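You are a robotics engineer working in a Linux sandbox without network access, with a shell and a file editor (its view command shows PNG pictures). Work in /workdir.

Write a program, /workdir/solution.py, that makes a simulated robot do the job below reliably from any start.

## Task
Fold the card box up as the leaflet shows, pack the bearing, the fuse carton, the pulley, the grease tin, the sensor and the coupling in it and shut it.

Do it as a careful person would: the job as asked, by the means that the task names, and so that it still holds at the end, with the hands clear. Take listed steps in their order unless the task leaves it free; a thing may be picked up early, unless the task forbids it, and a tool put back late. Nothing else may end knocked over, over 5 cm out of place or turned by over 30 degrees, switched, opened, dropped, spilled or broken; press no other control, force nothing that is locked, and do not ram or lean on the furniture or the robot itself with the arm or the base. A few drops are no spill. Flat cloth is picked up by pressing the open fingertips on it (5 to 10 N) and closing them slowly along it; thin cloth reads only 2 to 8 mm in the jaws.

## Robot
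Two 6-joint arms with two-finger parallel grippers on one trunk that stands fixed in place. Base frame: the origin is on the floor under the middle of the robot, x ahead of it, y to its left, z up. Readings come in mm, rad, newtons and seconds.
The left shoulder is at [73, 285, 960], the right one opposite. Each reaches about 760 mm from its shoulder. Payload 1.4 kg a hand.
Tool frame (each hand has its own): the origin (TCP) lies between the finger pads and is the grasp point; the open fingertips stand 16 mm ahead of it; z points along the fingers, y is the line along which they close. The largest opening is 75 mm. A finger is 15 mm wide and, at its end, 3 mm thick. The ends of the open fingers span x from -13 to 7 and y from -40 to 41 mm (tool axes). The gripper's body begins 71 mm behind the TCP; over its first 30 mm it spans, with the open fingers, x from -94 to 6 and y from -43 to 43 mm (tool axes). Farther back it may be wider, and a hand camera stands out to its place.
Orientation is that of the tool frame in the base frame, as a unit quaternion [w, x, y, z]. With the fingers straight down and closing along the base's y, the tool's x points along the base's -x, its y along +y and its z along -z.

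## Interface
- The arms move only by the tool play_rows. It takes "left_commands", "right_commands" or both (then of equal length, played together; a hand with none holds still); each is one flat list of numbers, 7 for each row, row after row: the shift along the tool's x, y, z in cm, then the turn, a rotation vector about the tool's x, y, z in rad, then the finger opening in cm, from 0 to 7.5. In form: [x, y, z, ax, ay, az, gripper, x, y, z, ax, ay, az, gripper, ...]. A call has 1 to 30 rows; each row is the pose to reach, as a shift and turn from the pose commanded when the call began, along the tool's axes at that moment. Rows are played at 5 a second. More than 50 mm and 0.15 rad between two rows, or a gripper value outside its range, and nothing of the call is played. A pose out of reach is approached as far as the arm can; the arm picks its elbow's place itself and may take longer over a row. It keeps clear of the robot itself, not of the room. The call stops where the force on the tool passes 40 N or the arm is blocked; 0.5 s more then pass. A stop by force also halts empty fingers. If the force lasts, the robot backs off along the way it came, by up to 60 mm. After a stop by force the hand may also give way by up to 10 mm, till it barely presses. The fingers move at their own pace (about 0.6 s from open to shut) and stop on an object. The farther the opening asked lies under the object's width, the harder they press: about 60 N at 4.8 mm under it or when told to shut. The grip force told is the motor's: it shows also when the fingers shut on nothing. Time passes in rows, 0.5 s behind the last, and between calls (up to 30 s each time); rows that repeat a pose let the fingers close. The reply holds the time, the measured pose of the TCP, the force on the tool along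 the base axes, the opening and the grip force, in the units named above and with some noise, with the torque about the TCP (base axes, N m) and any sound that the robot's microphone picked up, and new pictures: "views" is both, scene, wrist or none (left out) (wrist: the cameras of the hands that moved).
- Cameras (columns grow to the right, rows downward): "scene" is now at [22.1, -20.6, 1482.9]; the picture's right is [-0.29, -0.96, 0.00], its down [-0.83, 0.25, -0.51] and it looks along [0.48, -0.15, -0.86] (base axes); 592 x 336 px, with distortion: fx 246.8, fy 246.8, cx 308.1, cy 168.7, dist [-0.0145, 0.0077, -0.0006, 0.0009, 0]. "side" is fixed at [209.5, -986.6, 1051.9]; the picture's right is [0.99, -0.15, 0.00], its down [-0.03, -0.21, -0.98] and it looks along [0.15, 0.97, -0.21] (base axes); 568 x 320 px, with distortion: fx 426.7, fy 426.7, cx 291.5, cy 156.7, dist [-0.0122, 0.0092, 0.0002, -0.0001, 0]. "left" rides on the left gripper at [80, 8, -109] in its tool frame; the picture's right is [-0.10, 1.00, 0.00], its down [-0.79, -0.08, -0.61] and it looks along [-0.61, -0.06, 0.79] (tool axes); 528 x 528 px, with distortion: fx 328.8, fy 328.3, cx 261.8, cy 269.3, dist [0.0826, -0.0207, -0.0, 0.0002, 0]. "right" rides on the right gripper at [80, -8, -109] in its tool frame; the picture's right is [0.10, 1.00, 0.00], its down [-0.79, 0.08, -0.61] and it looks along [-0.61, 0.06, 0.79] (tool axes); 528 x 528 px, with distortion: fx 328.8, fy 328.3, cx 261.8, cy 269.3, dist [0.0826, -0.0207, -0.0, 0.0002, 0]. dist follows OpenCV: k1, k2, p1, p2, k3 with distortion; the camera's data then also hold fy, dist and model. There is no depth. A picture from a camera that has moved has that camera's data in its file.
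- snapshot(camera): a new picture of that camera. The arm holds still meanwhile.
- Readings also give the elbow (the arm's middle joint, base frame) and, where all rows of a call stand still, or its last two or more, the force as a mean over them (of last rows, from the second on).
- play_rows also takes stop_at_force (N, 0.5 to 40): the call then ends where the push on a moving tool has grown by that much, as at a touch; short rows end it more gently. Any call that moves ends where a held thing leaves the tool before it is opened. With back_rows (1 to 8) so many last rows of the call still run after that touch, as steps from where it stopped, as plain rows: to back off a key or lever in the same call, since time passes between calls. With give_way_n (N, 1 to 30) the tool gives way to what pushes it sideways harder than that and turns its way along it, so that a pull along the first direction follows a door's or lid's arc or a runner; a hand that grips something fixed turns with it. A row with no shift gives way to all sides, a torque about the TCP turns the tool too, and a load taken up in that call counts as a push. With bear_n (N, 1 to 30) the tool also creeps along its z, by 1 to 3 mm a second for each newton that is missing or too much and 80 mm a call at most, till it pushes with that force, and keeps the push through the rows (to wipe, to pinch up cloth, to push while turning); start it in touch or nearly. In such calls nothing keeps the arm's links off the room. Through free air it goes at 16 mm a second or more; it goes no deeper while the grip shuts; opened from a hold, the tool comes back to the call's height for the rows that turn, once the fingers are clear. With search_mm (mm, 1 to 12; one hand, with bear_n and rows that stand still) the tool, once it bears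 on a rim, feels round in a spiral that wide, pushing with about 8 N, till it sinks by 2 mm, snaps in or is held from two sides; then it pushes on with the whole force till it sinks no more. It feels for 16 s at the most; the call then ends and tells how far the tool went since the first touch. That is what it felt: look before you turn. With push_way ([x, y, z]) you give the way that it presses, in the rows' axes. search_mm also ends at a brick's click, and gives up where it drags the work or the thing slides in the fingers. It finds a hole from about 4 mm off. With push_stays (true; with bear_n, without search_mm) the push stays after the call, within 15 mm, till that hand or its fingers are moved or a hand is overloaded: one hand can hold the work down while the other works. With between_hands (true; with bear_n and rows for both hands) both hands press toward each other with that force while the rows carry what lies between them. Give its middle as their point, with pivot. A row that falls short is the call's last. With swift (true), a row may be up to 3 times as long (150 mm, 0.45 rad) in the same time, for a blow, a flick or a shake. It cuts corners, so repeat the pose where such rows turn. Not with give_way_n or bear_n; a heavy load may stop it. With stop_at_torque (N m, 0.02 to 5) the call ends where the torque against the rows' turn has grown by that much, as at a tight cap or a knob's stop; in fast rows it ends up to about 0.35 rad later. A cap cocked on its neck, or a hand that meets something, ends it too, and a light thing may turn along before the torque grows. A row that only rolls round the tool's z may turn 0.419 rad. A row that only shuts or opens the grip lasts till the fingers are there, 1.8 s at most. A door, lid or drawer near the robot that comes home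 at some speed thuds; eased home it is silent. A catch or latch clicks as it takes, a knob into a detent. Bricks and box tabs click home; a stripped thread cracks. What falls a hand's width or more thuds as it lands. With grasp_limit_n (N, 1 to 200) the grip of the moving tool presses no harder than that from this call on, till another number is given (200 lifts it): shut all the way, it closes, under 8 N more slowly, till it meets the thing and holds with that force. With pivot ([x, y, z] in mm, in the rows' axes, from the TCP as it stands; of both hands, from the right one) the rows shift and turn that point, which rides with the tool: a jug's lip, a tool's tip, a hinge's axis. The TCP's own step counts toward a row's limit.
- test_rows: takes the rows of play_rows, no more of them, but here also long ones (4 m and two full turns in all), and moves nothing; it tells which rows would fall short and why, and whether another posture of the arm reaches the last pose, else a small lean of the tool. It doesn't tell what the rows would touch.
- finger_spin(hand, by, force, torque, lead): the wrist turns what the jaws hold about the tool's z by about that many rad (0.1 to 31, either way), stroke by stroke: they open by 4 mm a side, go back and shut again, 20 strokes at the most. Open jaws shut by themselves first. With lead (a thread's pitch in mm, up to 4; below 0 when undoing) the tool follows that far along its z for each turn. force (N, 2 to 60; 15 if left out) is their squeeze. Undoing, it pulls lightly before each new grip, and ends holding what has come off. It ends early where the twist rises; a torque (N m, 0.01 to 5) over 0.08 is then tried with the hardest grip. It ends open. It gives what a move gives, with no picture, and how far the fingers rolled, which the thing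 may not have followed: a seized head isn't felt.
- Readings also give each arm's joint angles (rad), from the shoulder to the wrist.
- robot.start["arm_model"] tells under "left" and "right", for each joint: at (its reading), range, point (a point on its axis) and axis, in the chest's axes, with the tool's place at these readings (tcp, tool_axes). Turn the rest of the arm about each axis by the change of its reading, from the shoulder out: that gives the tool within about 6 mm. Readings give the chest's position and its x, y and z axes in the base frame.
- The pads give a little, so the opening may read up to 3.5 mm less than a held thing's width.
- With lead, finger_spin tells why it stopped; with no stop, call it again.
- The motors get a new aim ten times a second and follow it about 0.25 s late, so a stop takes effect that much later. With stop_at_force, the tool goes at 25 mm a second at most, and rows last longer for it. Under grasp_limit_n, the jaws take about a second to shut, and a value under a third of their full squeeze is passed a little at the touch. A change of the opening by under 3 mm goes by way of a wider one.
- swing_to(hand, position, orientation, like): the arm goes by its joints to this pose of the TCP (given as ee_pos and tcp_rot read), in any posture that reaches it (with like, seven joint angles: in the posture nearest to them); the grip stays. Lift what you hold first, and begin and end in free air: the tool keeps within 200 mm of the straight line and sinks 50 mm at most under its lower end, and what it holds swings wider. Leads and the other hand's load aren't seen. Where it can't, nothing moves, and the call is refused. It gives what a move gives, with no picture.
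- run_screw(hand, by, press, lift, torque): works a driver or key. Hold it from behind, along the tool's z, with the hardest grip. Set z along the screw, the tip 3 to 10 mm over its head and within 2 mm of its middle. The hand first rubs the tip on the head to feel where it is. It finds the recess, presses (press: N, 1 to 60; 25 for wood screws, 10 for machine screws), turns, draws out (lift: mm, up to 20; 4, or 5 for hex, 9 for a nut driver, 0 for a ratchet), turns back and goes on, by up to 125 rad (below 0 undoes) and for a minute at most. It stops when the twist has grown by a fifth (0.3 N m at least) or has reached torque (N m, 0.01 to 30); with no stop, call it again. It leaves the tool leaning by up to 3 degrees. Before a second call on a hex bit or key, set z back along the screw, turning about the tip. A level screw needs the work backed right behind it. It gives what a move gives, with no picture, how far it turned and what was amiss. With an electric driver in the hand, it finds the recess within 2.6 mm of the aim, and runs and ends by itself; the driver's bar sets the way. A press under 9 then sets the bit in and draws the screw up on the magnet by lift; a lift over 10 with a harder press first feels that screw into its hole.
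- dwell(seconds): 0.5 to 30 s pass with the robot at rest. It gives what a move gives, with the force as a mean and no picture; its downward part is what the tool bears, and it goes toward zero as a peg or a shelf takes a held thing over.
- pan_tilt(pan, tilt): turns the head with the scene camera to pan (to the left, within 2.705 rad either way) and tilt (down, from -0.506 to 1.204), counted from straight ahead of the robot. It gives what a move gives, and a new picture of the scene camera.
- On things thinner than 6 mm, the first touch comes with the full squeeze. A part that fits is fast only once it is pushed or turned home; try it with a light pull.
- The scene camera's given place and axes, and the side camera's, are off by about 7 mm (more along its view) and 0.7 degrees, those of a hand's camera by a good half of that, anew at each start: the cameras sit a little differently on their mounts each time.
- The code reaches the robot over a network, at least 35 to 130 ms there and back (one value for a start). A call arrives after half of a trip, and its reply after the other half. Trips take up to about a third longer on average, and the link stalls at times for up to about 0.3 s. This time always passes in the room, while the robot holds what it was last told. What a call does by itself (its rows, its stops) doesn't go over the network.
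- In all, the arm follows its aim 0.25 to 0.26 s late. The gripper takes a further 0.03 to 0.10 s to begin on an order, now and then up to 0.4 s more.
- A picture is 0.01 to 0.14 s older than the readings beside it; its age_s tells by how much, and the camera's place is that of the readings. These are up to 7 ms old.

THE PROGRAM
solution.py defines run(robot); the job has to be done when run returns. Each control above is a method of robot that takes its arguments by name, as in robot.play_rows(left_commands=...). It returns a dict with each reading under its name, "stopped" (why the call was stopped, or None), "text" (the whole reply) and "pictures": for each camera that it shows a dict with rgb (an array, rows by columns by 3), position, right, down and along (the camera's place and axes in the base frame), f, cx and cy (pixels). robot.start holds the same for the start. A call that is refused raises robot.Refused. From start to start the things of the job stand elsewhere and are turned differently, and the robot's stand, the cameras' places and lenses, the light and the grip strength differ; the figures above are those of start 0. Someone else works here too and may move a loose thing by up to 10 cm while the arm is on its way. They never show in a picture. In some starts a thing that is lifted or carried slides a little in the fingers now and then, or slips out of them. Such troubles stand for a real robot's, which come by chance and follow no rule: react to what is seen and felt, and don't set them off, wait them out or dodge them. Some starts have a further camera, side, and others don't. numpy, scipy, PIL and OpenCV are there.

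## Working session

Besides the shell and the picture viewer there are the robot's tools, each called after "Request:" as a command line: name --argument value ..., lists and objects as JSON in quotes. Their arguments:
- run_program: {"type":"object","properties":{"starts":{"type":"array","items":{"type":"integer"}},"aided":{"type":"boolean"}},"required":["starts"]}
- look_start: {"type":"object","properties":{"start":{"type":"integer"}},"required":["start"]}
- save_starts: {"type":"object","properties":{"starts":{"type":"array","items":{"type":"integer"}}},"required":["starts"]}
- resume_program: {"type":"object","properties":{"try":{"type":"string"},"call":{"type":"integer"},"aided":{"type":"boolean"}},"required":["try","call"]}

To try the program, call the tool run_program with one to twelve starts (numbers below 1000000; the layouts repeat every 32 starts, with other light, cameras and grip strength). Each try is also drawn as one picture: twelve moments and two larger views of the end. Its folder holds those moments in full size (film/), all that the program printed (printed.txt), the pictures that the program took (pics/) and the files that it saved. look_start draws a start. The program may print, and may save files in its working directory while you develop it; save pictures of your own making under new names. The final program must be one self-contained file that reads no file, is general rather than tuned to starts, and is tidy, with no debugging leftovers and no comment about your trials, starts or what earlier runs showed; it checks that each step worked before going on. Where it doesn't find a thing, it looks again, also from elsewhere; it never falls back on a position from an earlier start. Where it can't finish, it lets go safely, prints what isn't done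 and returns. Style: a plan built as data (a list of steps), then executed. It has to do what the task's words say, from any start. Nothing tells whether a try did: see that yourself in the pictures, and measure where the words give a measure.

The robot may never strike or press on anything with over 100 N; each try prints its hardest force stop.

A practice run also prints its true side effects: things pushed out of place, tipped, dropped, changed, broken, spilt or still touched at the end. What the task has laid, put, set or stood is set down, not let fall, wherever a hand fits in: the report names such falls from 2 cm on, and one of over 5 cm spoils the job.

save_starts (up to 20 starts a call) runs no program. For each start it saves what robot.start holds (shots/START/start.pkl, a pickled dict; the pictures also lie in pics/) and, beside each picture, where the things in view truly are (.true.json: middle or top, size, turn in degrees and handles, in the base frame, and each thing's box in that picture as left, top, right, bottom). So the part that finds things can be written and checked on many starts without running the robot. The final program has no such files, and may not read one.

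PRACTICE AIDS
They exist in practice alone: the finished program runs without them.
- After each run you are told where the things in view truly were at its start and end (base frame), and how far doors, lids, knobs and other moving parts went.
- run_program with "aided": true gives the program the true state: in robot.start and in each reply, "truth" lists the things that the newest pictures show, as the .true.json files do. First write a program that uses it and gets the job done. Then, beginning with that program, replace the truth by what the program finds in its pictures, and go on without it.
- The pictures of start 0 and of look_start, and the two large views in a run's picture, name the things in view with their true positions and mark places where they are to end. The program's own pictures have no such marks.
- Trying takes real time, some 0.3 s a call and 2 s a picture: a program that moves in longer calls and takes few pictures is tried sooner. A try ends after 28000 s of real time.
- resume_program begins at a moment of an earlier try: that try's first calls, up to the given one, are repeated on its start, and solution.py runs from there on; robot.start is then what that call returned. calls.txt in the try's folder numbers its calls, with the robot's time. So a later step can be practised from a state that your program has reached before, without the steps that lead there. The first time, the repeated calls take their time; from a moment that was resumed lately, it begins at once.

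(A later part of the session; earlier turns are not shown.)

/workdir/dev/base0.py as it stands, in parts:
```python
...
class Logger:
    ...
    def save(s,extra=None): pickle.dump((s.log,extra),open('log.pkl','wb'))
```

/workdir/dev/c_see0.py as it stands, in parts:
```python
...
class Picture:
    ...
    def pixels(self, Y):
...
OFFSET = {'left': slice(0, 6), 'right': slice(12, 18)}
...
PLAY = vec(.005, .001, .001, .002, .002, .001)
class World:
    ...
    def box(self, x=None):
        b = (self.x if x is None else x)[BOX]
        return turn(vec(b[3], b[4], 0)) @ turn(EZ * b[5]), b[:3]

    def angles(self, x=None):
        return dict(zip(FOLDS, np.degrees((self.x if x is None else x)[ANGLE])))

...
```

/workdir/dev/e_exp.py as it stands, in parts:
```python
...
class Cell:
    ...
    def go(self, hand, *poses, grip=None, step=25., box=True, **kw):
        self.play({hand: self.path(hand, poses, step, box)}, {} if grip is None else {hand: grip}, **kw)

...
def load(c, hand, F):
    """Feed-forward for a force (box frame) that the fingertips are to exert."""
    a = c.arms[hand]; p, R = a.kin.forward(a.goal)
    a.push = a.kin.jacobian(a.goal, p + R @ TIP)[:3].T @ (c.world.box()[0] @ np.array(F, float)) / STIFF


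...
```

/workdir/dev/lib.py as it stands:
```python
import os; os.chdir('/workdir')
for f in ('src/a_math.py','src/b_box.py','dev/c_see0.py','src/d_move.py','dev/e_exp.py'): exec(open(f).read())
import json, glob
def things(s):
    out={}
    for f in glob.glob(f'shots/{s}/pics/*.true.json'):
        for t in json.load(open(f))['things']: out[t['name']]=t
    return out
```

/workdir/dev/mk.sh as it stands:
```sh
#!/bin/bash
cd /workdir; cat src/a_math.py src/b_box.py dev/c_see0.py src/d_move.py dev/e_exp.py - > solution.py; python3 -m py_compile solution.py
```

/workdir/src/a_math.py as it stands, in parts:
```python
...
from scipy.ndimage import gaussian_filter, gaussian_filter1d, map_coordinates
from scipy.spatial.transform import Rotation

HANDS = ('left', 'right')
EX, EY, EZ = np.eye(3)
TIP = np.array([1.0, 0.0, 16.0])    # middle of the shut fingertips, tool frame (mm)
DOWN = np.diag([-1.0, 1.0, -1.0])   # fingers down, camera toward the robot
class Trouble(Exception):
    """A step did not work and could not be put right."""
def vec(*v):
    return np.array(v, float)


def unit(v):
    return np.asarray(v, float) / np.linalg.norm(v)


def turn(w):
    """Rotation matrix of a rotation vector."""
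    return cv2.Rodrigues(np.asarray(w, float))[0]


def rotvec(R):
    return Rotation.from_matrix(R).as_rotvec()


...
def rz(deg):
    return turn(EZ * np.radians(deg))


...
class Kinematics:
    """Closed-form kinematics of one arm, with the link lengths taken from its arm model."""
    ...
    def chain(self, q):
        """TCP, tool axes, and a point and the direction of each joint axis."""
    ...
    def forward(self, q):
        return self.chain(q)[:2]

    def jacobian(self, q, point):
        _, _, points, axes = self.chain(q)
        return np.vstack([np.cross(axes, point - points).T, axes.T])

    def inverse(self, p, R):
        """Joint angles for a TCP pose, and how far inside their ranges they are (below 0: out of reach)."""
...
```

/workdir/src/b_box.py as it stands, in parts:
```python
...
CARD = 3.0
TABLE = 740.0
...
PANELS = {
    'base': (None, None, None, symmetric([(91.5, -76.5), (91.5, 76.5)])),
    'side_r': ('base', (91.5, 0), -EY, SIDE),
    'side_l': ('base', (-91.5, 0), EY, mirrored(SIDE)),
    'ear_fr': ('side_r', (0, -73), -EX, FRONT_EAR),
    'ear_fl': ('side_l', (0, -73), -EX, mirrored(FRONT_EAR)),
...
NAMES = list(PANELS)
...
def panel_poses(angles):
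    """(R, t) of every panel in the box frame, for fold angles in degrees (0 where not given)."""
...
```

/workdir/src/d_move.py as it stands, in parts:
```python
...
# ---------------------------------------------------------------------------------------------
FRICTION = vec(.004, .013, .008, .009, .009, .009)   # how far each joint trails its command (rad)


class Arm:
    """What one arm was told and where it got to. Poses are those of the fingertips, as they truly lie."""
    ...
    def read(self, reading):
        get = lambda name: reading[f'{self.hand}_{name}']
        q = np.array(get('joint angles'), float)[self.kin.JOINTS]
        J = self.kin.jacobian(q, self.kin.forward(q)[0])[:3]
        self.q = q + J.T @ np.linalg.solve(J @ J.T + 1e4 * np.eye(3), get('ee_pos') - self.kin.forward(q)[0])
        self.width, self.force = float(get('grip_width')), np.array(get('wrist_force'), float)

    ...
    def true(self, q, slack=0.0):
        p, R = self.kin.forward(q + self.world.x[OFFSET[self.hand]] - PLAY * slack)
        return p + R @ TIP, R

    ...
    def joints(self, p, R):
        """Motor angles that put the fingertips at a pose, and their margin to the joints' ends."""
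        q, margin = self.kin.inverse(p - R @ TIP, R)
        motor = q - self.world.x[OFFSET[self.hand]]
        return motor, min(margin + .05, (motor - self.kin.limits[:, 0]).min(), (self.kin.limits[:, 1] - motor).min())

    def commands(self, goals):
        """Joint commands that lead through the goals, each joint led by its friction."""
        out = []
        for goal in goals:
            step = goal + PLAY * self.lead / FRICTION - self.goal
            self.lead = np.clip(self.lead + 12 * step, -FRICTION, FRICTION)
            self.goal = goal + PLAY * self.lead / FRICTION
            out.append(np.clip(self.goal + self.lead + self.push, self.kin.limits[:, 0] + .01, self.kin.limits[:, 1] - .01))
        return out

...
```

View /tmp/m0.png

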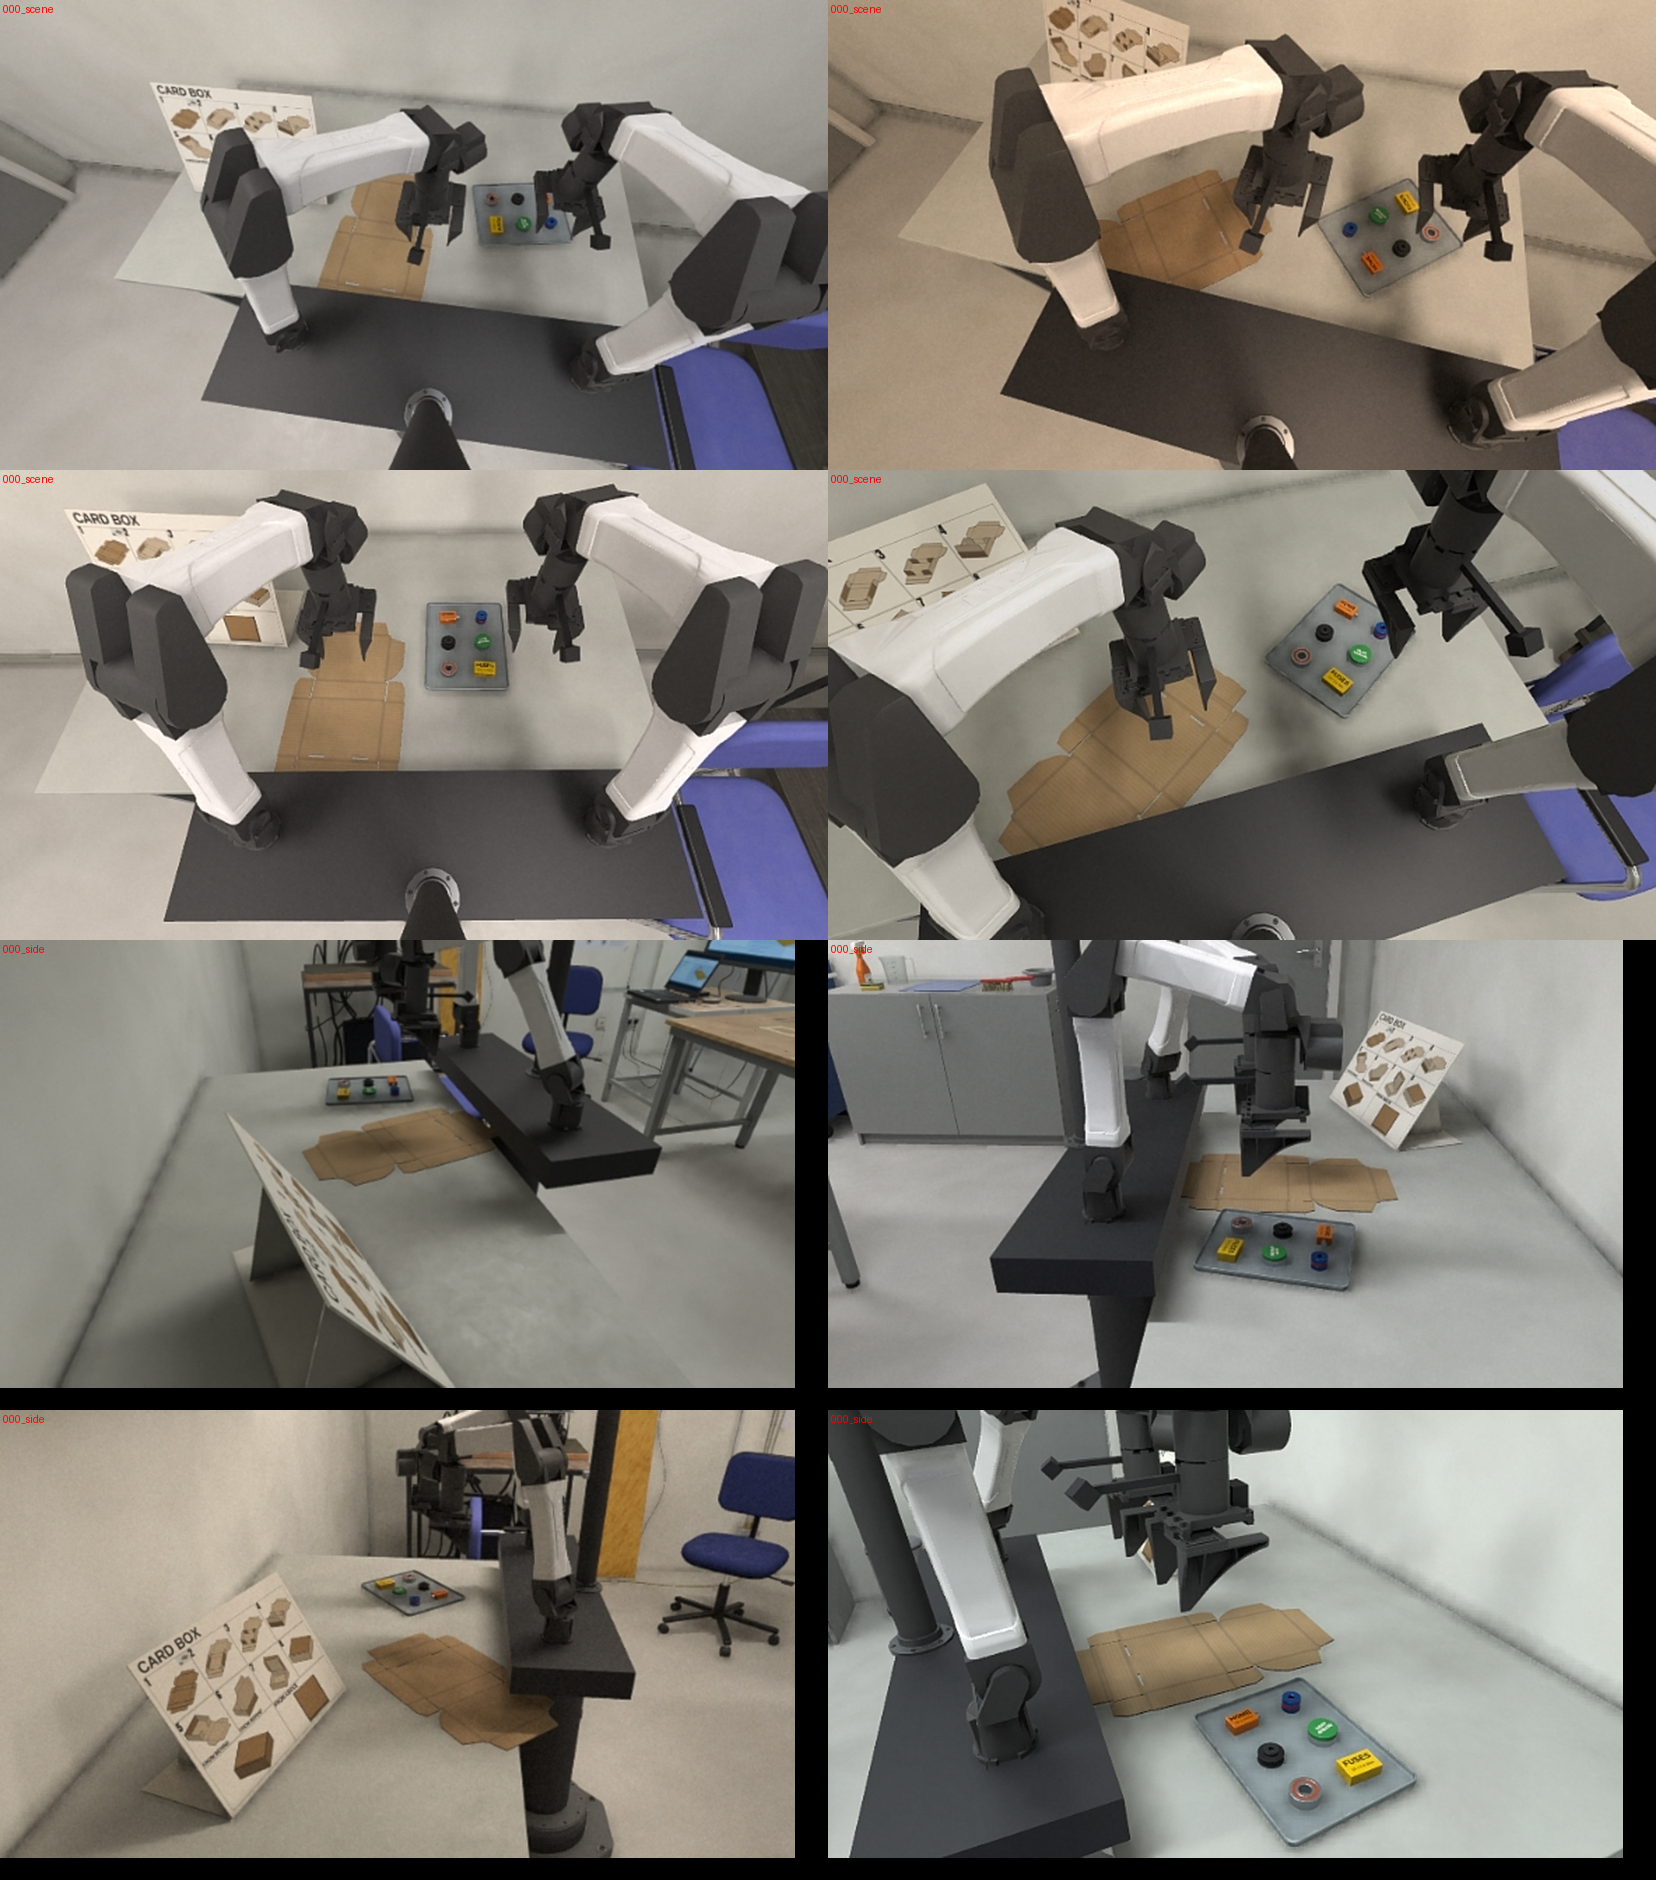

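```bash
cd /workdir; cat > src/c_shape.py <<'EOF'


# ---------------------------------------------------------------------------------------------
# The robot's shape, as spheres (x, y, z, radius)
# ---------------------------------------------------------------------------------------------
def _finger():
    """One finger, a flat fin; y counts outward from its pad."""
    balls = []
    for height, reach, thick in ((1.5, 3, 3), (7, 10, 4), (14, 17, 5), (22, 26, 6.5), (31, 36, 8.5),
                                 (42, 48, 12), (54, 70, 16), (67, 86, 22)):
        for x in np.linspace(6.5 - thick / 2, -reach, 2 + int(reach / max(thick, 9))):
            balls.append((x, thick / 2, TIP[2] - height, thick / 2))
    return np.array(balls)


FINGER = _finger()
PALM = np.array([(x, y, -73, 15) for x in (-82, -57, -32, -7) for y in (-31, -10, 10, 31)]
                + [(-44, 0, z, 31) for z in (-100, -125, -150, -175)] + [(-84, 0, -95, 18)]
                + [(x, 0, -109, 9) for x in (0, 20, 40, 60)] + [(84, 0, -113, 22)], float)
PLATE = (vec(-150, -480, 845), vec(145, 480, 895))   # the slab that the arms stand on


def body(kin, q, width):
    """Spheres of a whole arm: the fingers first, then the rest of the hand, the wrist and the links."""
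    p, R, points, axes = kin.chain(q)
    finger = FINGER + [0, width / 2, 0, 0]
    hand = np.vstack([finger, finger * [1, -1, 1, 1], PALM])
    _, shoulder, elbow, knuckle, wrist, _ = points
    out = kin.side * axes[4]
    arm = [(*wrist, 38), (*(wrist + 40 * out), 36), (*(wrist + 62 * out), 32), (*knuckle, 46), (*elbow, 62)]
    arm += [(*(knuckle + (elbow - knuckle) * t), 44) for t in (.15, .3, .45, .6, .8)]
    arm += [(*(elbow + (shoulder - elbow) * t), 46) for t in (.25, .5, .75, 1)]
    return np.vstack([np.c_[hand[:, :3] @ R.T + p, hand[:, 3]], arm])


def gap(a, b):
    """Least distance between two sets of spheres."""
    return (cdist(a[:, :3], b[:, :3]) - a[:, 3:] - b[:, 3]).min()
EOF
sed -i 's/^from scipy.spatial.transform import Rotation/from scipy.spatial.distance import cdist\nfrom scipy.spatial.transform import Rotation/' src/a_math.py
sed -i "s#'src/b_box.py',#'src/b_box.py','src/c_shape.py',#" dev/lib.py; sed -i 's#src/b_box.py#src/b_box.py src/c_shape.py#' dev/mk.sh
cat > /tmp/t.py <<'EOF'
exec(open('/workdir/dev/lib.py').read())
ims=[]
for s,cam in ((21,'side'),(28,'side'),(4,'scene'),(1,'side')):
    st=pickle.load(open(f'shots/{s}/start.pkl','rb')); pic=Picture(cam,st['pictures'][cam]); k=1.6
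    im=cv2.resize(st['pictures'][cam]['rgb'],(int(568*k),int(320*k)),interpolation=cv2.INTER_CUBIC); k=im.shape[1]/pic.rgb.shape[1]; im=(255*(im/255.)**.6).astype(np.uint8)
    for h in HANDS:
        kin=Kinematics(st,h); B=body(kin,np.array(st[h+'_joint angles'])[kin.JOINTS],75); Y=(B[:,:3]-pic.t)@pic.R
        for (u,v),z,r in zip(pic.pixels(Y)*k,Y[:,2],B[:,3]): cv2.circle(im,(int(u),int(v)),int(r/z*pic.K[0,0]*k),(255,0,0),1)
    lo,hi=PLATE; C=np.array([[x,y,z] for x in(lo[0],hi[0]) for y in (lo[1],hi[1]) for z in (lo[2],hi[2])])
    for a in C:
        for b in C:
            if (a!=b).sum()==1: cv2.polylines(im,[(pic.pixels((np.linspace(a,b,20)-pic.t)@pic.R)*k).astype(np.int32)],0,(0,255,0))
    ims.append(im)
print(kin.links,kin.foot,kin.limits.round(2).tolist(),len(B))
Image.fromarray(np.vstack([np.hstack(ims[:2]),np.hstack(ims[2:])])).save('/tmp/a.png')
EOF
python3 /tmp/t.py
```

```text
[array([20.,  0.,  0.]), array([ -0.,  -0., 264.]), array([245.1,   0. ,  60. ]), array([  0.,  -0., -74.]), array([ 44. ,   0. , 166.3])] [  59.8 -300.   960. ] [[-2.58, 3.02], [-1.54, 2.06], [0.03, 3.05], [-1.54, 1.54], [0.03, 3.11], [-2.06, 2.06]] 110
```

View /tmp/a.png

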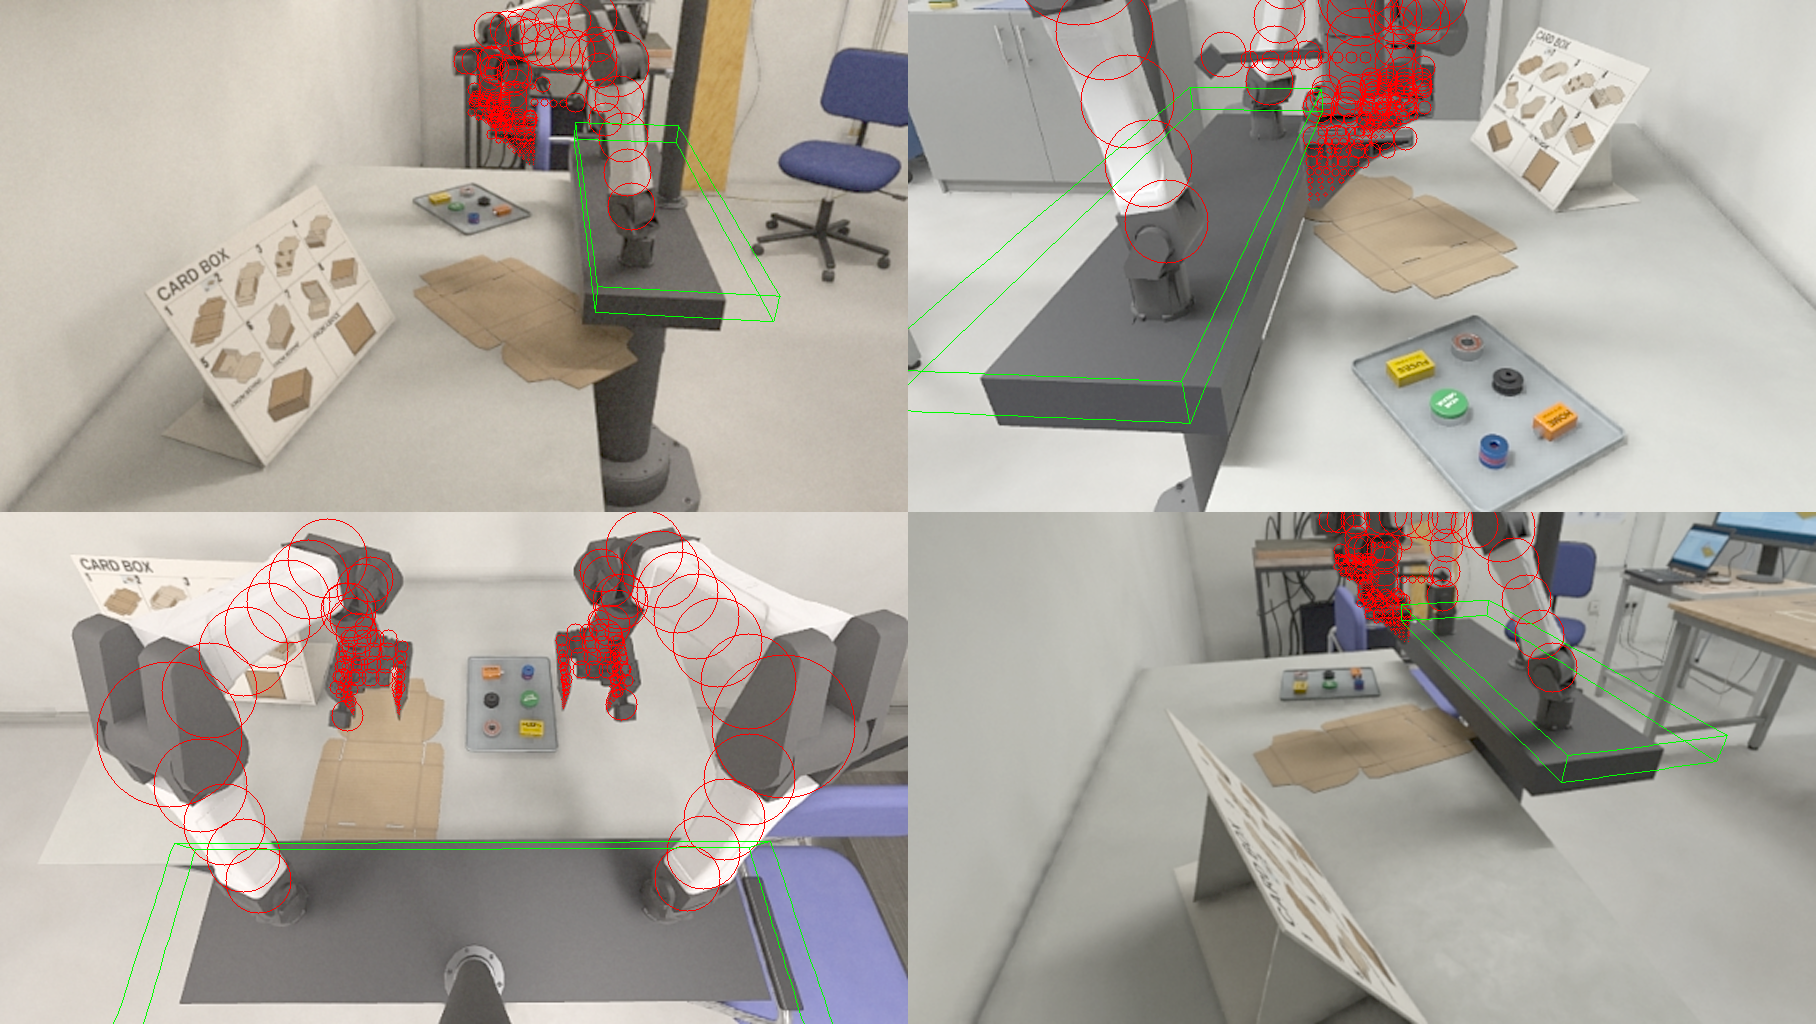

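```bash
cd /workdir; sed -i 's/^PLATE = .*/PLATE = (vec(-100, -460, 838), vec(172, 460, 895))   # the slab that the arms stand on/' src/c_shape.py
cat > /tmp/t.py <<'EOF'
exec(open('/workdir/dev/lib.py').read())
log,C=pickle.load(open('runs/005_start3/log.pkl','rb')); st=pickle.load(open('shots/3/start.pkl','rb')); kin=Kinematics(st,'left')
ims=[]
for n,kw,r in log:
    if n=='play_rows': last=r
    if n=='snapshot' and kw['camera']=='right':
        pic=Picture('right',r['pictures']['right']); k=2.5
        im=cv2.resize(r['pictures']['right']['rgb'],None,fx=k,fy=k,interpolation=cv2.INTER_CUBIC); im=(255*(im/255.)**.5).astype(np.uint8)
        B=body(kin,np.array(last['left_joint angles'])[kin.JOINTS],last['left_grip_width']); Y=(B[:,:3]-pic.t)@pic.R
        uv=pic.pixels(Y); uv+= vec(-6,22)
        for (u,v),z,r in zip(uv*k,Y[:,2],B[:,3]): cv2.circle(im,(int(u),int(v)),int(r/z*pic.K[0,0]*k),(255,0,0),1)
        ims.append(im[150:1100,150:950][::-1,::-1])
Image.fromarray(np.hstack([ims[1],ims[4]])).save('/tmp/a.png')
EOF
python3 /tmp/t.py
```

```text
(no output)
```

View /tmp/a.png

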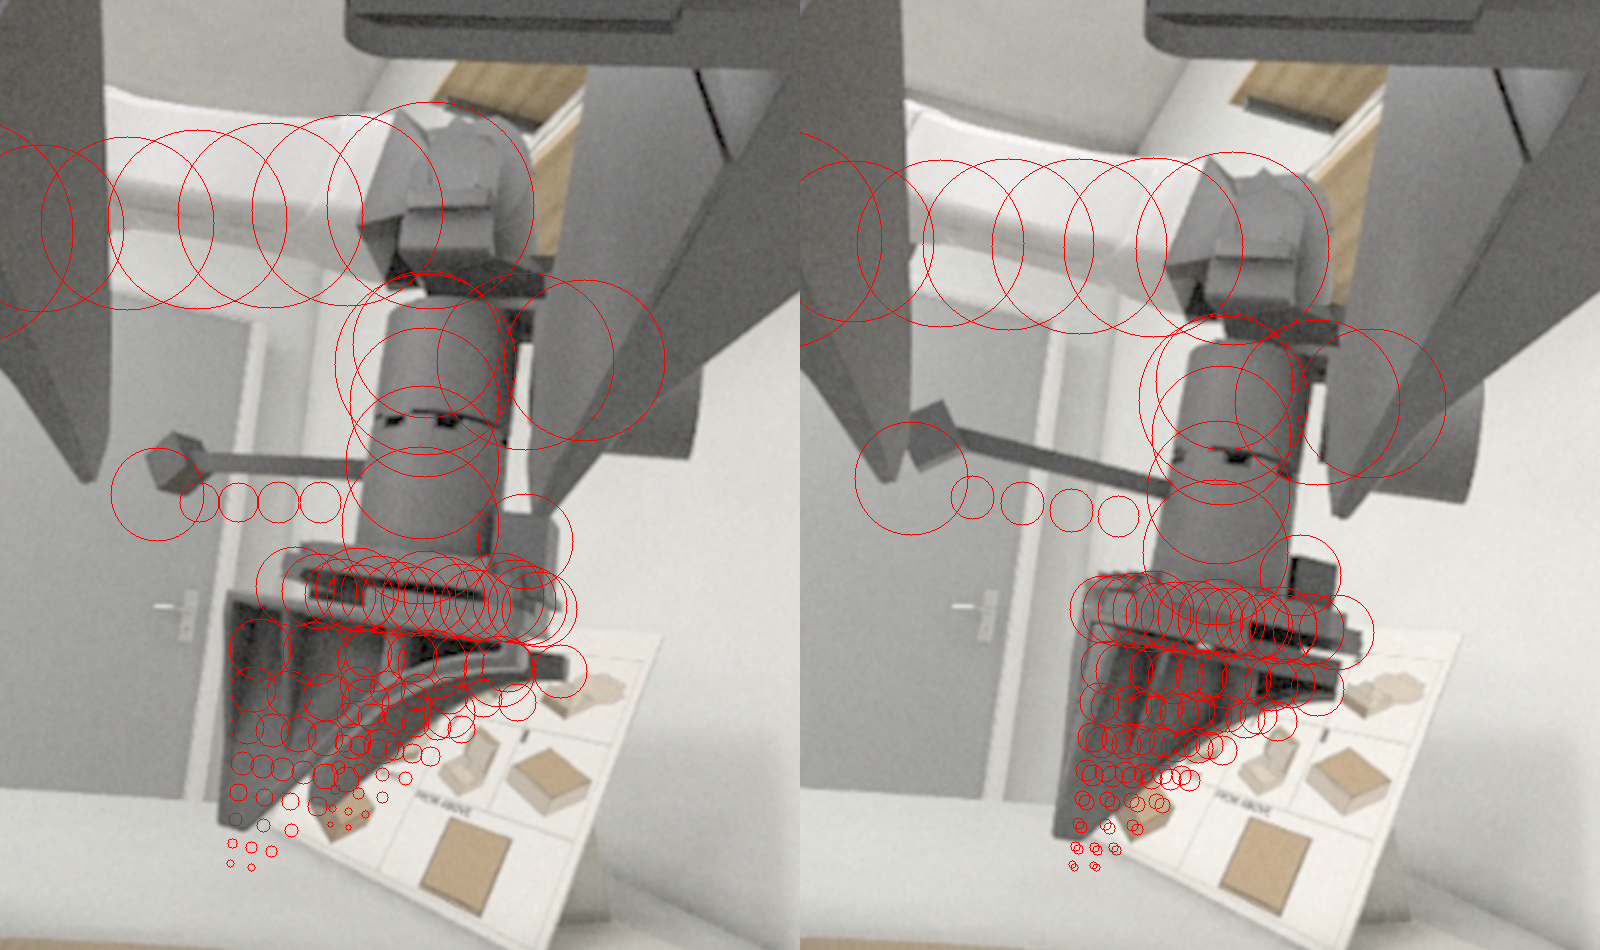

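```bash
cd /workdir; python3 - <<'EOF'
s=open('src/c_shape.py').read()
s=s.replace("(*(wrist + 40 * out), 36), (*(wrist + 62 * out), 32)","(*(wrist + 42 * out), 37), (*(wrist + 78 * out), 37)")
s+='''

def box_gap(balls, low, high):
    """Least distance between spheres and a block."""
    d = np.maximum(low - balls[:, :3], balls[:, :3] - high)
    return (np.linalg.norm(np.maximum(d, 0), axis=1) + np.minimum(d.max(1), 0) - balls[:, 3]).min()
'''
open('src/c_shape.py','w').write(s)
s=open('src/b_box.py').read()
s+='''

BOUNDS = np.array([[[*np.min(o, 0), 0], [*np.max(o, 0), CARD]] for *_, o in PANELS.values()])


def card_gaps(balls, angles):
    """Distance of every sphere (box frame) from every panel: one row for each panel."""
    R, t = map(np.array, zip(*panel_poses(angles).values()))
    local = (balls[None, :, :3] - t[:, None]) @ R
    d = np.maximum(BOUNDS[:, :1] - local, local - BOUNDS[:, 1:])
    return np.linalg.norm(np.maximum(d, 0), axis=2) + np.minimum(d.max(2), 0) - balls[:, 3]


class Crease:
    """One crease in the box frame, as the folds before it have placed it."""

    def __init__(self, fold, angles):
        parent, point, axis, outline = PANELS[fold]
        R, t = panel_poses(angles)[parent]
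        self.origin, self.axis, self.up = R @ vec(*point, CARD / 2) + t, R @ axis, R[:, 2]
        self.out = np.cross(self.up, self.axis)
        self.along = R @ np.abs(axis)

    def way(self, angle):
        """The direction in which the panel stands from its crease at that angle."""
        return self.out * np.cos(np.radians(angle)) + self.up * np.sin(np.radians(angle))

    def at(self, angle, radius, place):
        return self.origin + radius * self.way(angle) + place * self.along

    def angle(self, p):
        return np.degrees(np.arctan2((p - self.origin) @ self.up, (p - self.origin) @ self.out))
'''
open('src/b_box.py','w').write(s)
s=open('src/d_move.py').read()
s=s[:s.index("    def commands(self")]
s=s.replace("FRICTION = vec(.004, .013, .008, .009, .009, .009)   # how far each joint trails its command (rad)","""FRICTION = vec(.004, .013, .008, .009, .009, .009)   # how far each joint trails its command (rad)
STIFFNESS = vec(80, 80, 80, 10, 10, 10) * 1000       # N mm / rad
Way = namedtuple('Way', 'p R grip force folds pace', defaults=(np.zeros(3), {}, 25.))
Way.__doc__ = \"\"\"A waypoint in the box frame: fingertips, tool axes, opening, force to exert, folds by then, mm a row.\"\"\"""")
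s+='''    def bend(self, q, force):
        """How far the joints give when the fingertips exert a force."""
        p, R = self.kin.forward(q)
        return self.kin.jacobian(q, p + R @ TIP)[:3].T @ force / STIFFNESS

    def body(self, q=None, grip=None):
        return body(self.kin, (self.goal if q is None else q) + self.world.x[OFFSET[self.hand]], self.grip if grip is None else grip)

    def command(self, goal, push):
        """The joint command for the next goal, each joint led by its friction."""
        self.lead = np.clip(self.lead + 12 * (goal + PLAY * self.lead / FRICTION - self.goal), -FRICTION, FRICTION)
        self.goal, self.push = goal + PLAY * self.lead / FRICTION, push
        return np.clip(self.goal + self.lead + push, self.kin.limits[:, 0] + .01, self.kin.limits[:, 1] - .01)

    def rows_needed(self, a, b, shift, angle):
        (p0, R0), (p1, R1) = self.kin.forward(a), self.kin.forward(b)
        return int(max(1, np.ceil(np.linalg.norm(p1 - p0) / shift), np.ceil(np.linalg.norm(rotvec(R0.T @ R1)) / angle)))

    def rows(self, commands):
        """Rows for play_rows from joint commands, each with the opening as its seventh number."""
        p0, R0 = self.kin.forward(self.told)
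        out = []
        for command in commands:
            p, R = self.kin.forward(command[:6])
            out += [*(R0.T @ (p - p0) / 10), *rotvec(R0.T @ R), np.clip(command[6] / 10, 0, 7.5)]
        self.told = commands[-1][:6]
        return [float(v) for v in out]

    def relax(self):
        """Take the measured pose for the commanded one."""
        self.told, self.goal, self.lead, self.push = self.q.copy(), self.q.copy(), np.zeros(6), np.zeros(6)
'''
open('src/d_move.py','w').write(s)
s=open('src/a_math.py').read()
s="from collections import namedtuple\nfrom itertools import product\n\n"+s
open('src/a_math.py','w').write(s)
EOF
cat > src/e_cell.py <<'EOF'


class Cell:
    """The robot at its table: calls, motions, and what is clear of what."""

    def __init__(self, robot):
        self.robot, self.reply = robot, robot.start
        self.world = World({hand: Kinematics(robot.start, hand) for hand in HANDS})
        self.arms = {hand: Arm(hand, self.world, robot.start) for hand in HANDS}
        self.obstacles = np.array([[0, 0, -1e4, 1.]])   # spheres over the tray and the leaflet
        self.heard = ''

    def call(self, name, **arguments):
        self.reply = getattr(self.robot, name)(**arguments)
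        if 'time_s' in self.reply:
            for arm in self.arms.values():
                arm.read(self.reply)
        self.heard += ' '.join(line for line in self.reply['text'].splitlines() if 'sound' in line)
        return self.reply

    def to_base(self, p, R):
        Rb, tb = self.world.box()
        return Rb @ p + tb, Rb @ R

    def to_box(self, p, R):
        Rb, tb = self.world.box()
        return Rb.T @ (p - tb), Rb.T @ R

    def at(self, hand):
        return self.to_box(*self.arms[hand].pose)

    def here(self, hand):
        """The waypoint that a hand was last sent to."""
        return Way(*self.to_box(*self.arms[hand].aimed), self.arms[hand].grip)

    def play(self, tracks, swift=False, **options):
        """Play, for each hand, a list of (joint goal, joint push, opening); all lists equally long."""
        last = {hand: np.r_[self.arms[hand].told, self.arms[hand].grip] for hand in tracks}
        rows = {hand: [] for hand in tracks}
        limits = (125, .39) if swift else (42, .13)
        for row in zip(*tracks.values()):
            new = {hand: np.r_[self.arms[hand].command(goal, push), grip] for hand, (goal, push, grip) in zip(tracks, row)}
            n = max(self.arms[hand].rows_needed(last[hand][:6], new[hand][:6], *limits) for hand in tracks)
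            for hand in tracks:
                rows[hand] += list(np.linspace(last[hand], new[hand], n + 1)[1:])
                self.arms[hand].grip = new[hand][6]
            last = new
        if swift:
            options['swift'] = True
        for i in range(0, len(rows[hand]), 30):
            reply = self.call('play_rows', **options,
                              **{f'{hand}_commands': self.arms[hand].rows(rows[hand][i:i + 30]) for hand in tracks})
            if reply['stopped'] or 'out of reach' in reply['text']:
                for hand in tracks:
                    self.arms[hand].relax()
                raise Trouble(reply['stopped'] or 'a pose was out of reach')

    def move(self, ways, **options):
        """Lead the fingertips in straight lines through waypoints, given for each hand."""
        tracks = {hand: [] for hand in ways}
        last = {hand: (*self.arms[hand].aimed, self.arms[hand].push, self.arms[hand].grip) for hand in ways}
        for row in zip(*ways.values()):
            new, n = {}, 1
            for hand, way in zip(ways, row):
                arm, (p0, R0, push0, grip0) = self.arms[hand], last[hand]
                p, R = self.to_base(way.p, way.R)
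                push = arm.bend(arm.joints(p, R)[0], self.world.box()[0] @ way.force)
                new[hand] = p, R, push, way.grip
                n = max(n, np.linalg.norm(p - p0) / way.pace, np.linalg.norm(rotvec(R0.T @ R)) / .11,
                        np.abs(push - push0).max() / .07, abs(way.grip - grip0) / 25)
            for t, hand in product(np.linspace(0, 1, int(np.ceil(n)) + 1)[1:], ways):
                (p0, R0, push0, grip0), (p, R, push, grip) = last[hand], new[hand]
                q, margin = self.arms[hand].joints(p0 + t * (p - p0), R0 @ turn(t * rotvec(R0.T @ R)))
                if margin < 0:
                    raise Trouble(f'the {hand} hand cannot reach')
                tracks[hand].append((q, push0 + t * (push - push0), grip0 + t * (grip - grip0)))
            last = new
        self.play(tracks, **options)

    def room(self, balls):
        """Clearance of an arm's spheres from the table, the robot's slab, the tray and the leaflet."""
        upper = balls[2 * len(FINGER):-4]
        return min((upper[:, 2] - upper[:, 3]).min() - TABLE, box_gap(balls[:-4], *PLATE), gap(balls, self.obstacles))

    def card_room(self, balls, folds={}, touching=()):
        """Clearance of an arm's spheres from the card; the fingers may touch the panels named."""
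        Rb, tb = self.world.box()
        gaps = card_gaps(np.c_[(balls[:, :3] - tb) @ Rb, balls[:, 3]], {**self.world.angles(), **folds})
        gaps[[NAMES.index(name) for name in touching], :2 * len(FINGER)] = np.inf
        return gaps.min()

    def sweep(self, hand, ways, touching=(), card_margin=3.):
        """All that an arm fills on its way through waypoints and how near its limits it gets; None if it won't go."""
        arm, Rb, balls, strain = self.arms[hand], self.world.box()[0], [], 0
        solved = []
        for way in ways:
            q, margin = arm.joints(*self.to_base(way.p, way.R))
            if margin < .06:
                return None
            solved.append(q)
            strain = max(strain, .06 / margin)
        for way, q in zip(ways, solved):
            balls.append(arm.body(q, way.grip))
            if self.room(balls[-1]) < 8 or self.card_room(balls[-1], way.folds, touching) < card_margin:
                return None
            if way.force.any():
                bend = arm.bend(q, Rb @ way.force)
                if np.abs(bend).max() > .17 or arm.kin.inverse(*arm.kin.forward(q + bend))[1] < .02:
                    return None
                strain = max(strain, np.abs(bend).max() / .17)
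                if np.linalg.norm(way.force[:2]) > 3:
                    balls.append(arm.body(q + .8 * bend, way.grip))
        return np.vstack(balls), strain

    def route(self, hand, target, grip):
        """Joint angles that lead an arm through free air to the target ones."""
        arm, other = self.arms[hand], self.arms[OTHER[hand]].body()

        def clearance(q):
            balls = arm.body(q, max(grip, arm.grip))
            return min(self.room(balls), self.card_room(balls), gap(balls, other) - 5, (balls[:-4, 2] - balls[:-4, 3]).min() - TABLE)

        def lifted(q, height, back):
            p, R = arm.true(q)
            p = vec(*p[:2], max(p[2], TABLE + height)) + back * unit((arm.kin.foot - p) * [1, 1, 0] + 300 * arm.kin.side * EY)
            for tilt in range(0, 60, 10):
                q, margin = arm.joints(p, turn(np.radians(tilt) * unit(np.cross(p - arm.kin.foot, EZ))) @ R)
                if margin > .05:
                    break
            return np.clip(q, arm.kin.limits[:, 0] + .05, arm.kin.limits[:, 1] - .05)

        ends = min(clearance(arm.goal), 14) - 2, min(clearance(target), 14) - 2
        detours = [[]] + [[lifted(q, height, back) for q in (arm.goal, target)][part]
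                          for back in (0, 80) for height in (90, 160, 260) for part in (slice(1, 2), slice(0, 1), slice(0, 2))]
        detours += [[lifted(arm.goal, height, 0), self.parked(hand), lifted(target, height, 0)] for height in (120, 260)]
        for detour in detours:
            stops, track = [arm.goal, *detour, target], []
            for a, b in zip(stops, stops[1:]):
                track += list(np.linspace(a, b, max(arm.rows_needed(a, b, 18, .1), int(np.abs(b - a).max() / .1)) + 1)[1:])
            n = len(track)
            if all(clearance(q) > min(12, ends[0] + 2 * i, ends[1] + 2 * (n - 1 - i)) for i, q in enumerate(track)):
                return track
        raise Trouble(f'no free way for the {hand} hand')

    def travel(self, hand, target, grip):
        """Go through free air, quickly but with a soft start and stop."""
        arm = self.arms[hand]
        track = np.array([arm.goal, *self.route(hand, target, grip)])
        t = np.linspace(0, 1, int(np.ceil(len(track) / 2.4)) + 2)[1:]
        places = (t - .12 * np.sin(2 * np.pi * t)) * (len(track) - 1)
        goals = np.array([np.interp(places, np.arange(len(track)), joint) for joint in track.T]).T
        self.play({hand: [(q, np.zeros(6), grip) for q in goals]}, swift=True)

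    def reach(self, hand, way):
        self.travel(hand, self.arms[hand].joints(*self.to_base(way.p, way.R))[0], way.grip)

    def parked(self, hand):
        side = self.arms[hand].kin.side
        return self.arms[hand].joints(vec(250, 440 * side, 990), rz(35 * side) @ DOWN)[0]

    def park(self, *hands):
        for hand in hands:
            if np.abs(self.arms[hand].goal - self.parked(hand)).max() > .05:
                self.travel(hand, self.parked(hand), self.arms[hand].grip)
EOF
sed -i "s/^HANDS = ('left', 'right')/HANDS = ('left', 'right')\nOTHER = {'left': 'right', 'right': 'left'}/" src/a_math.py
grep -rn "sound\|click" runs/*/printed.txt | head
```

```text
(no output)
```

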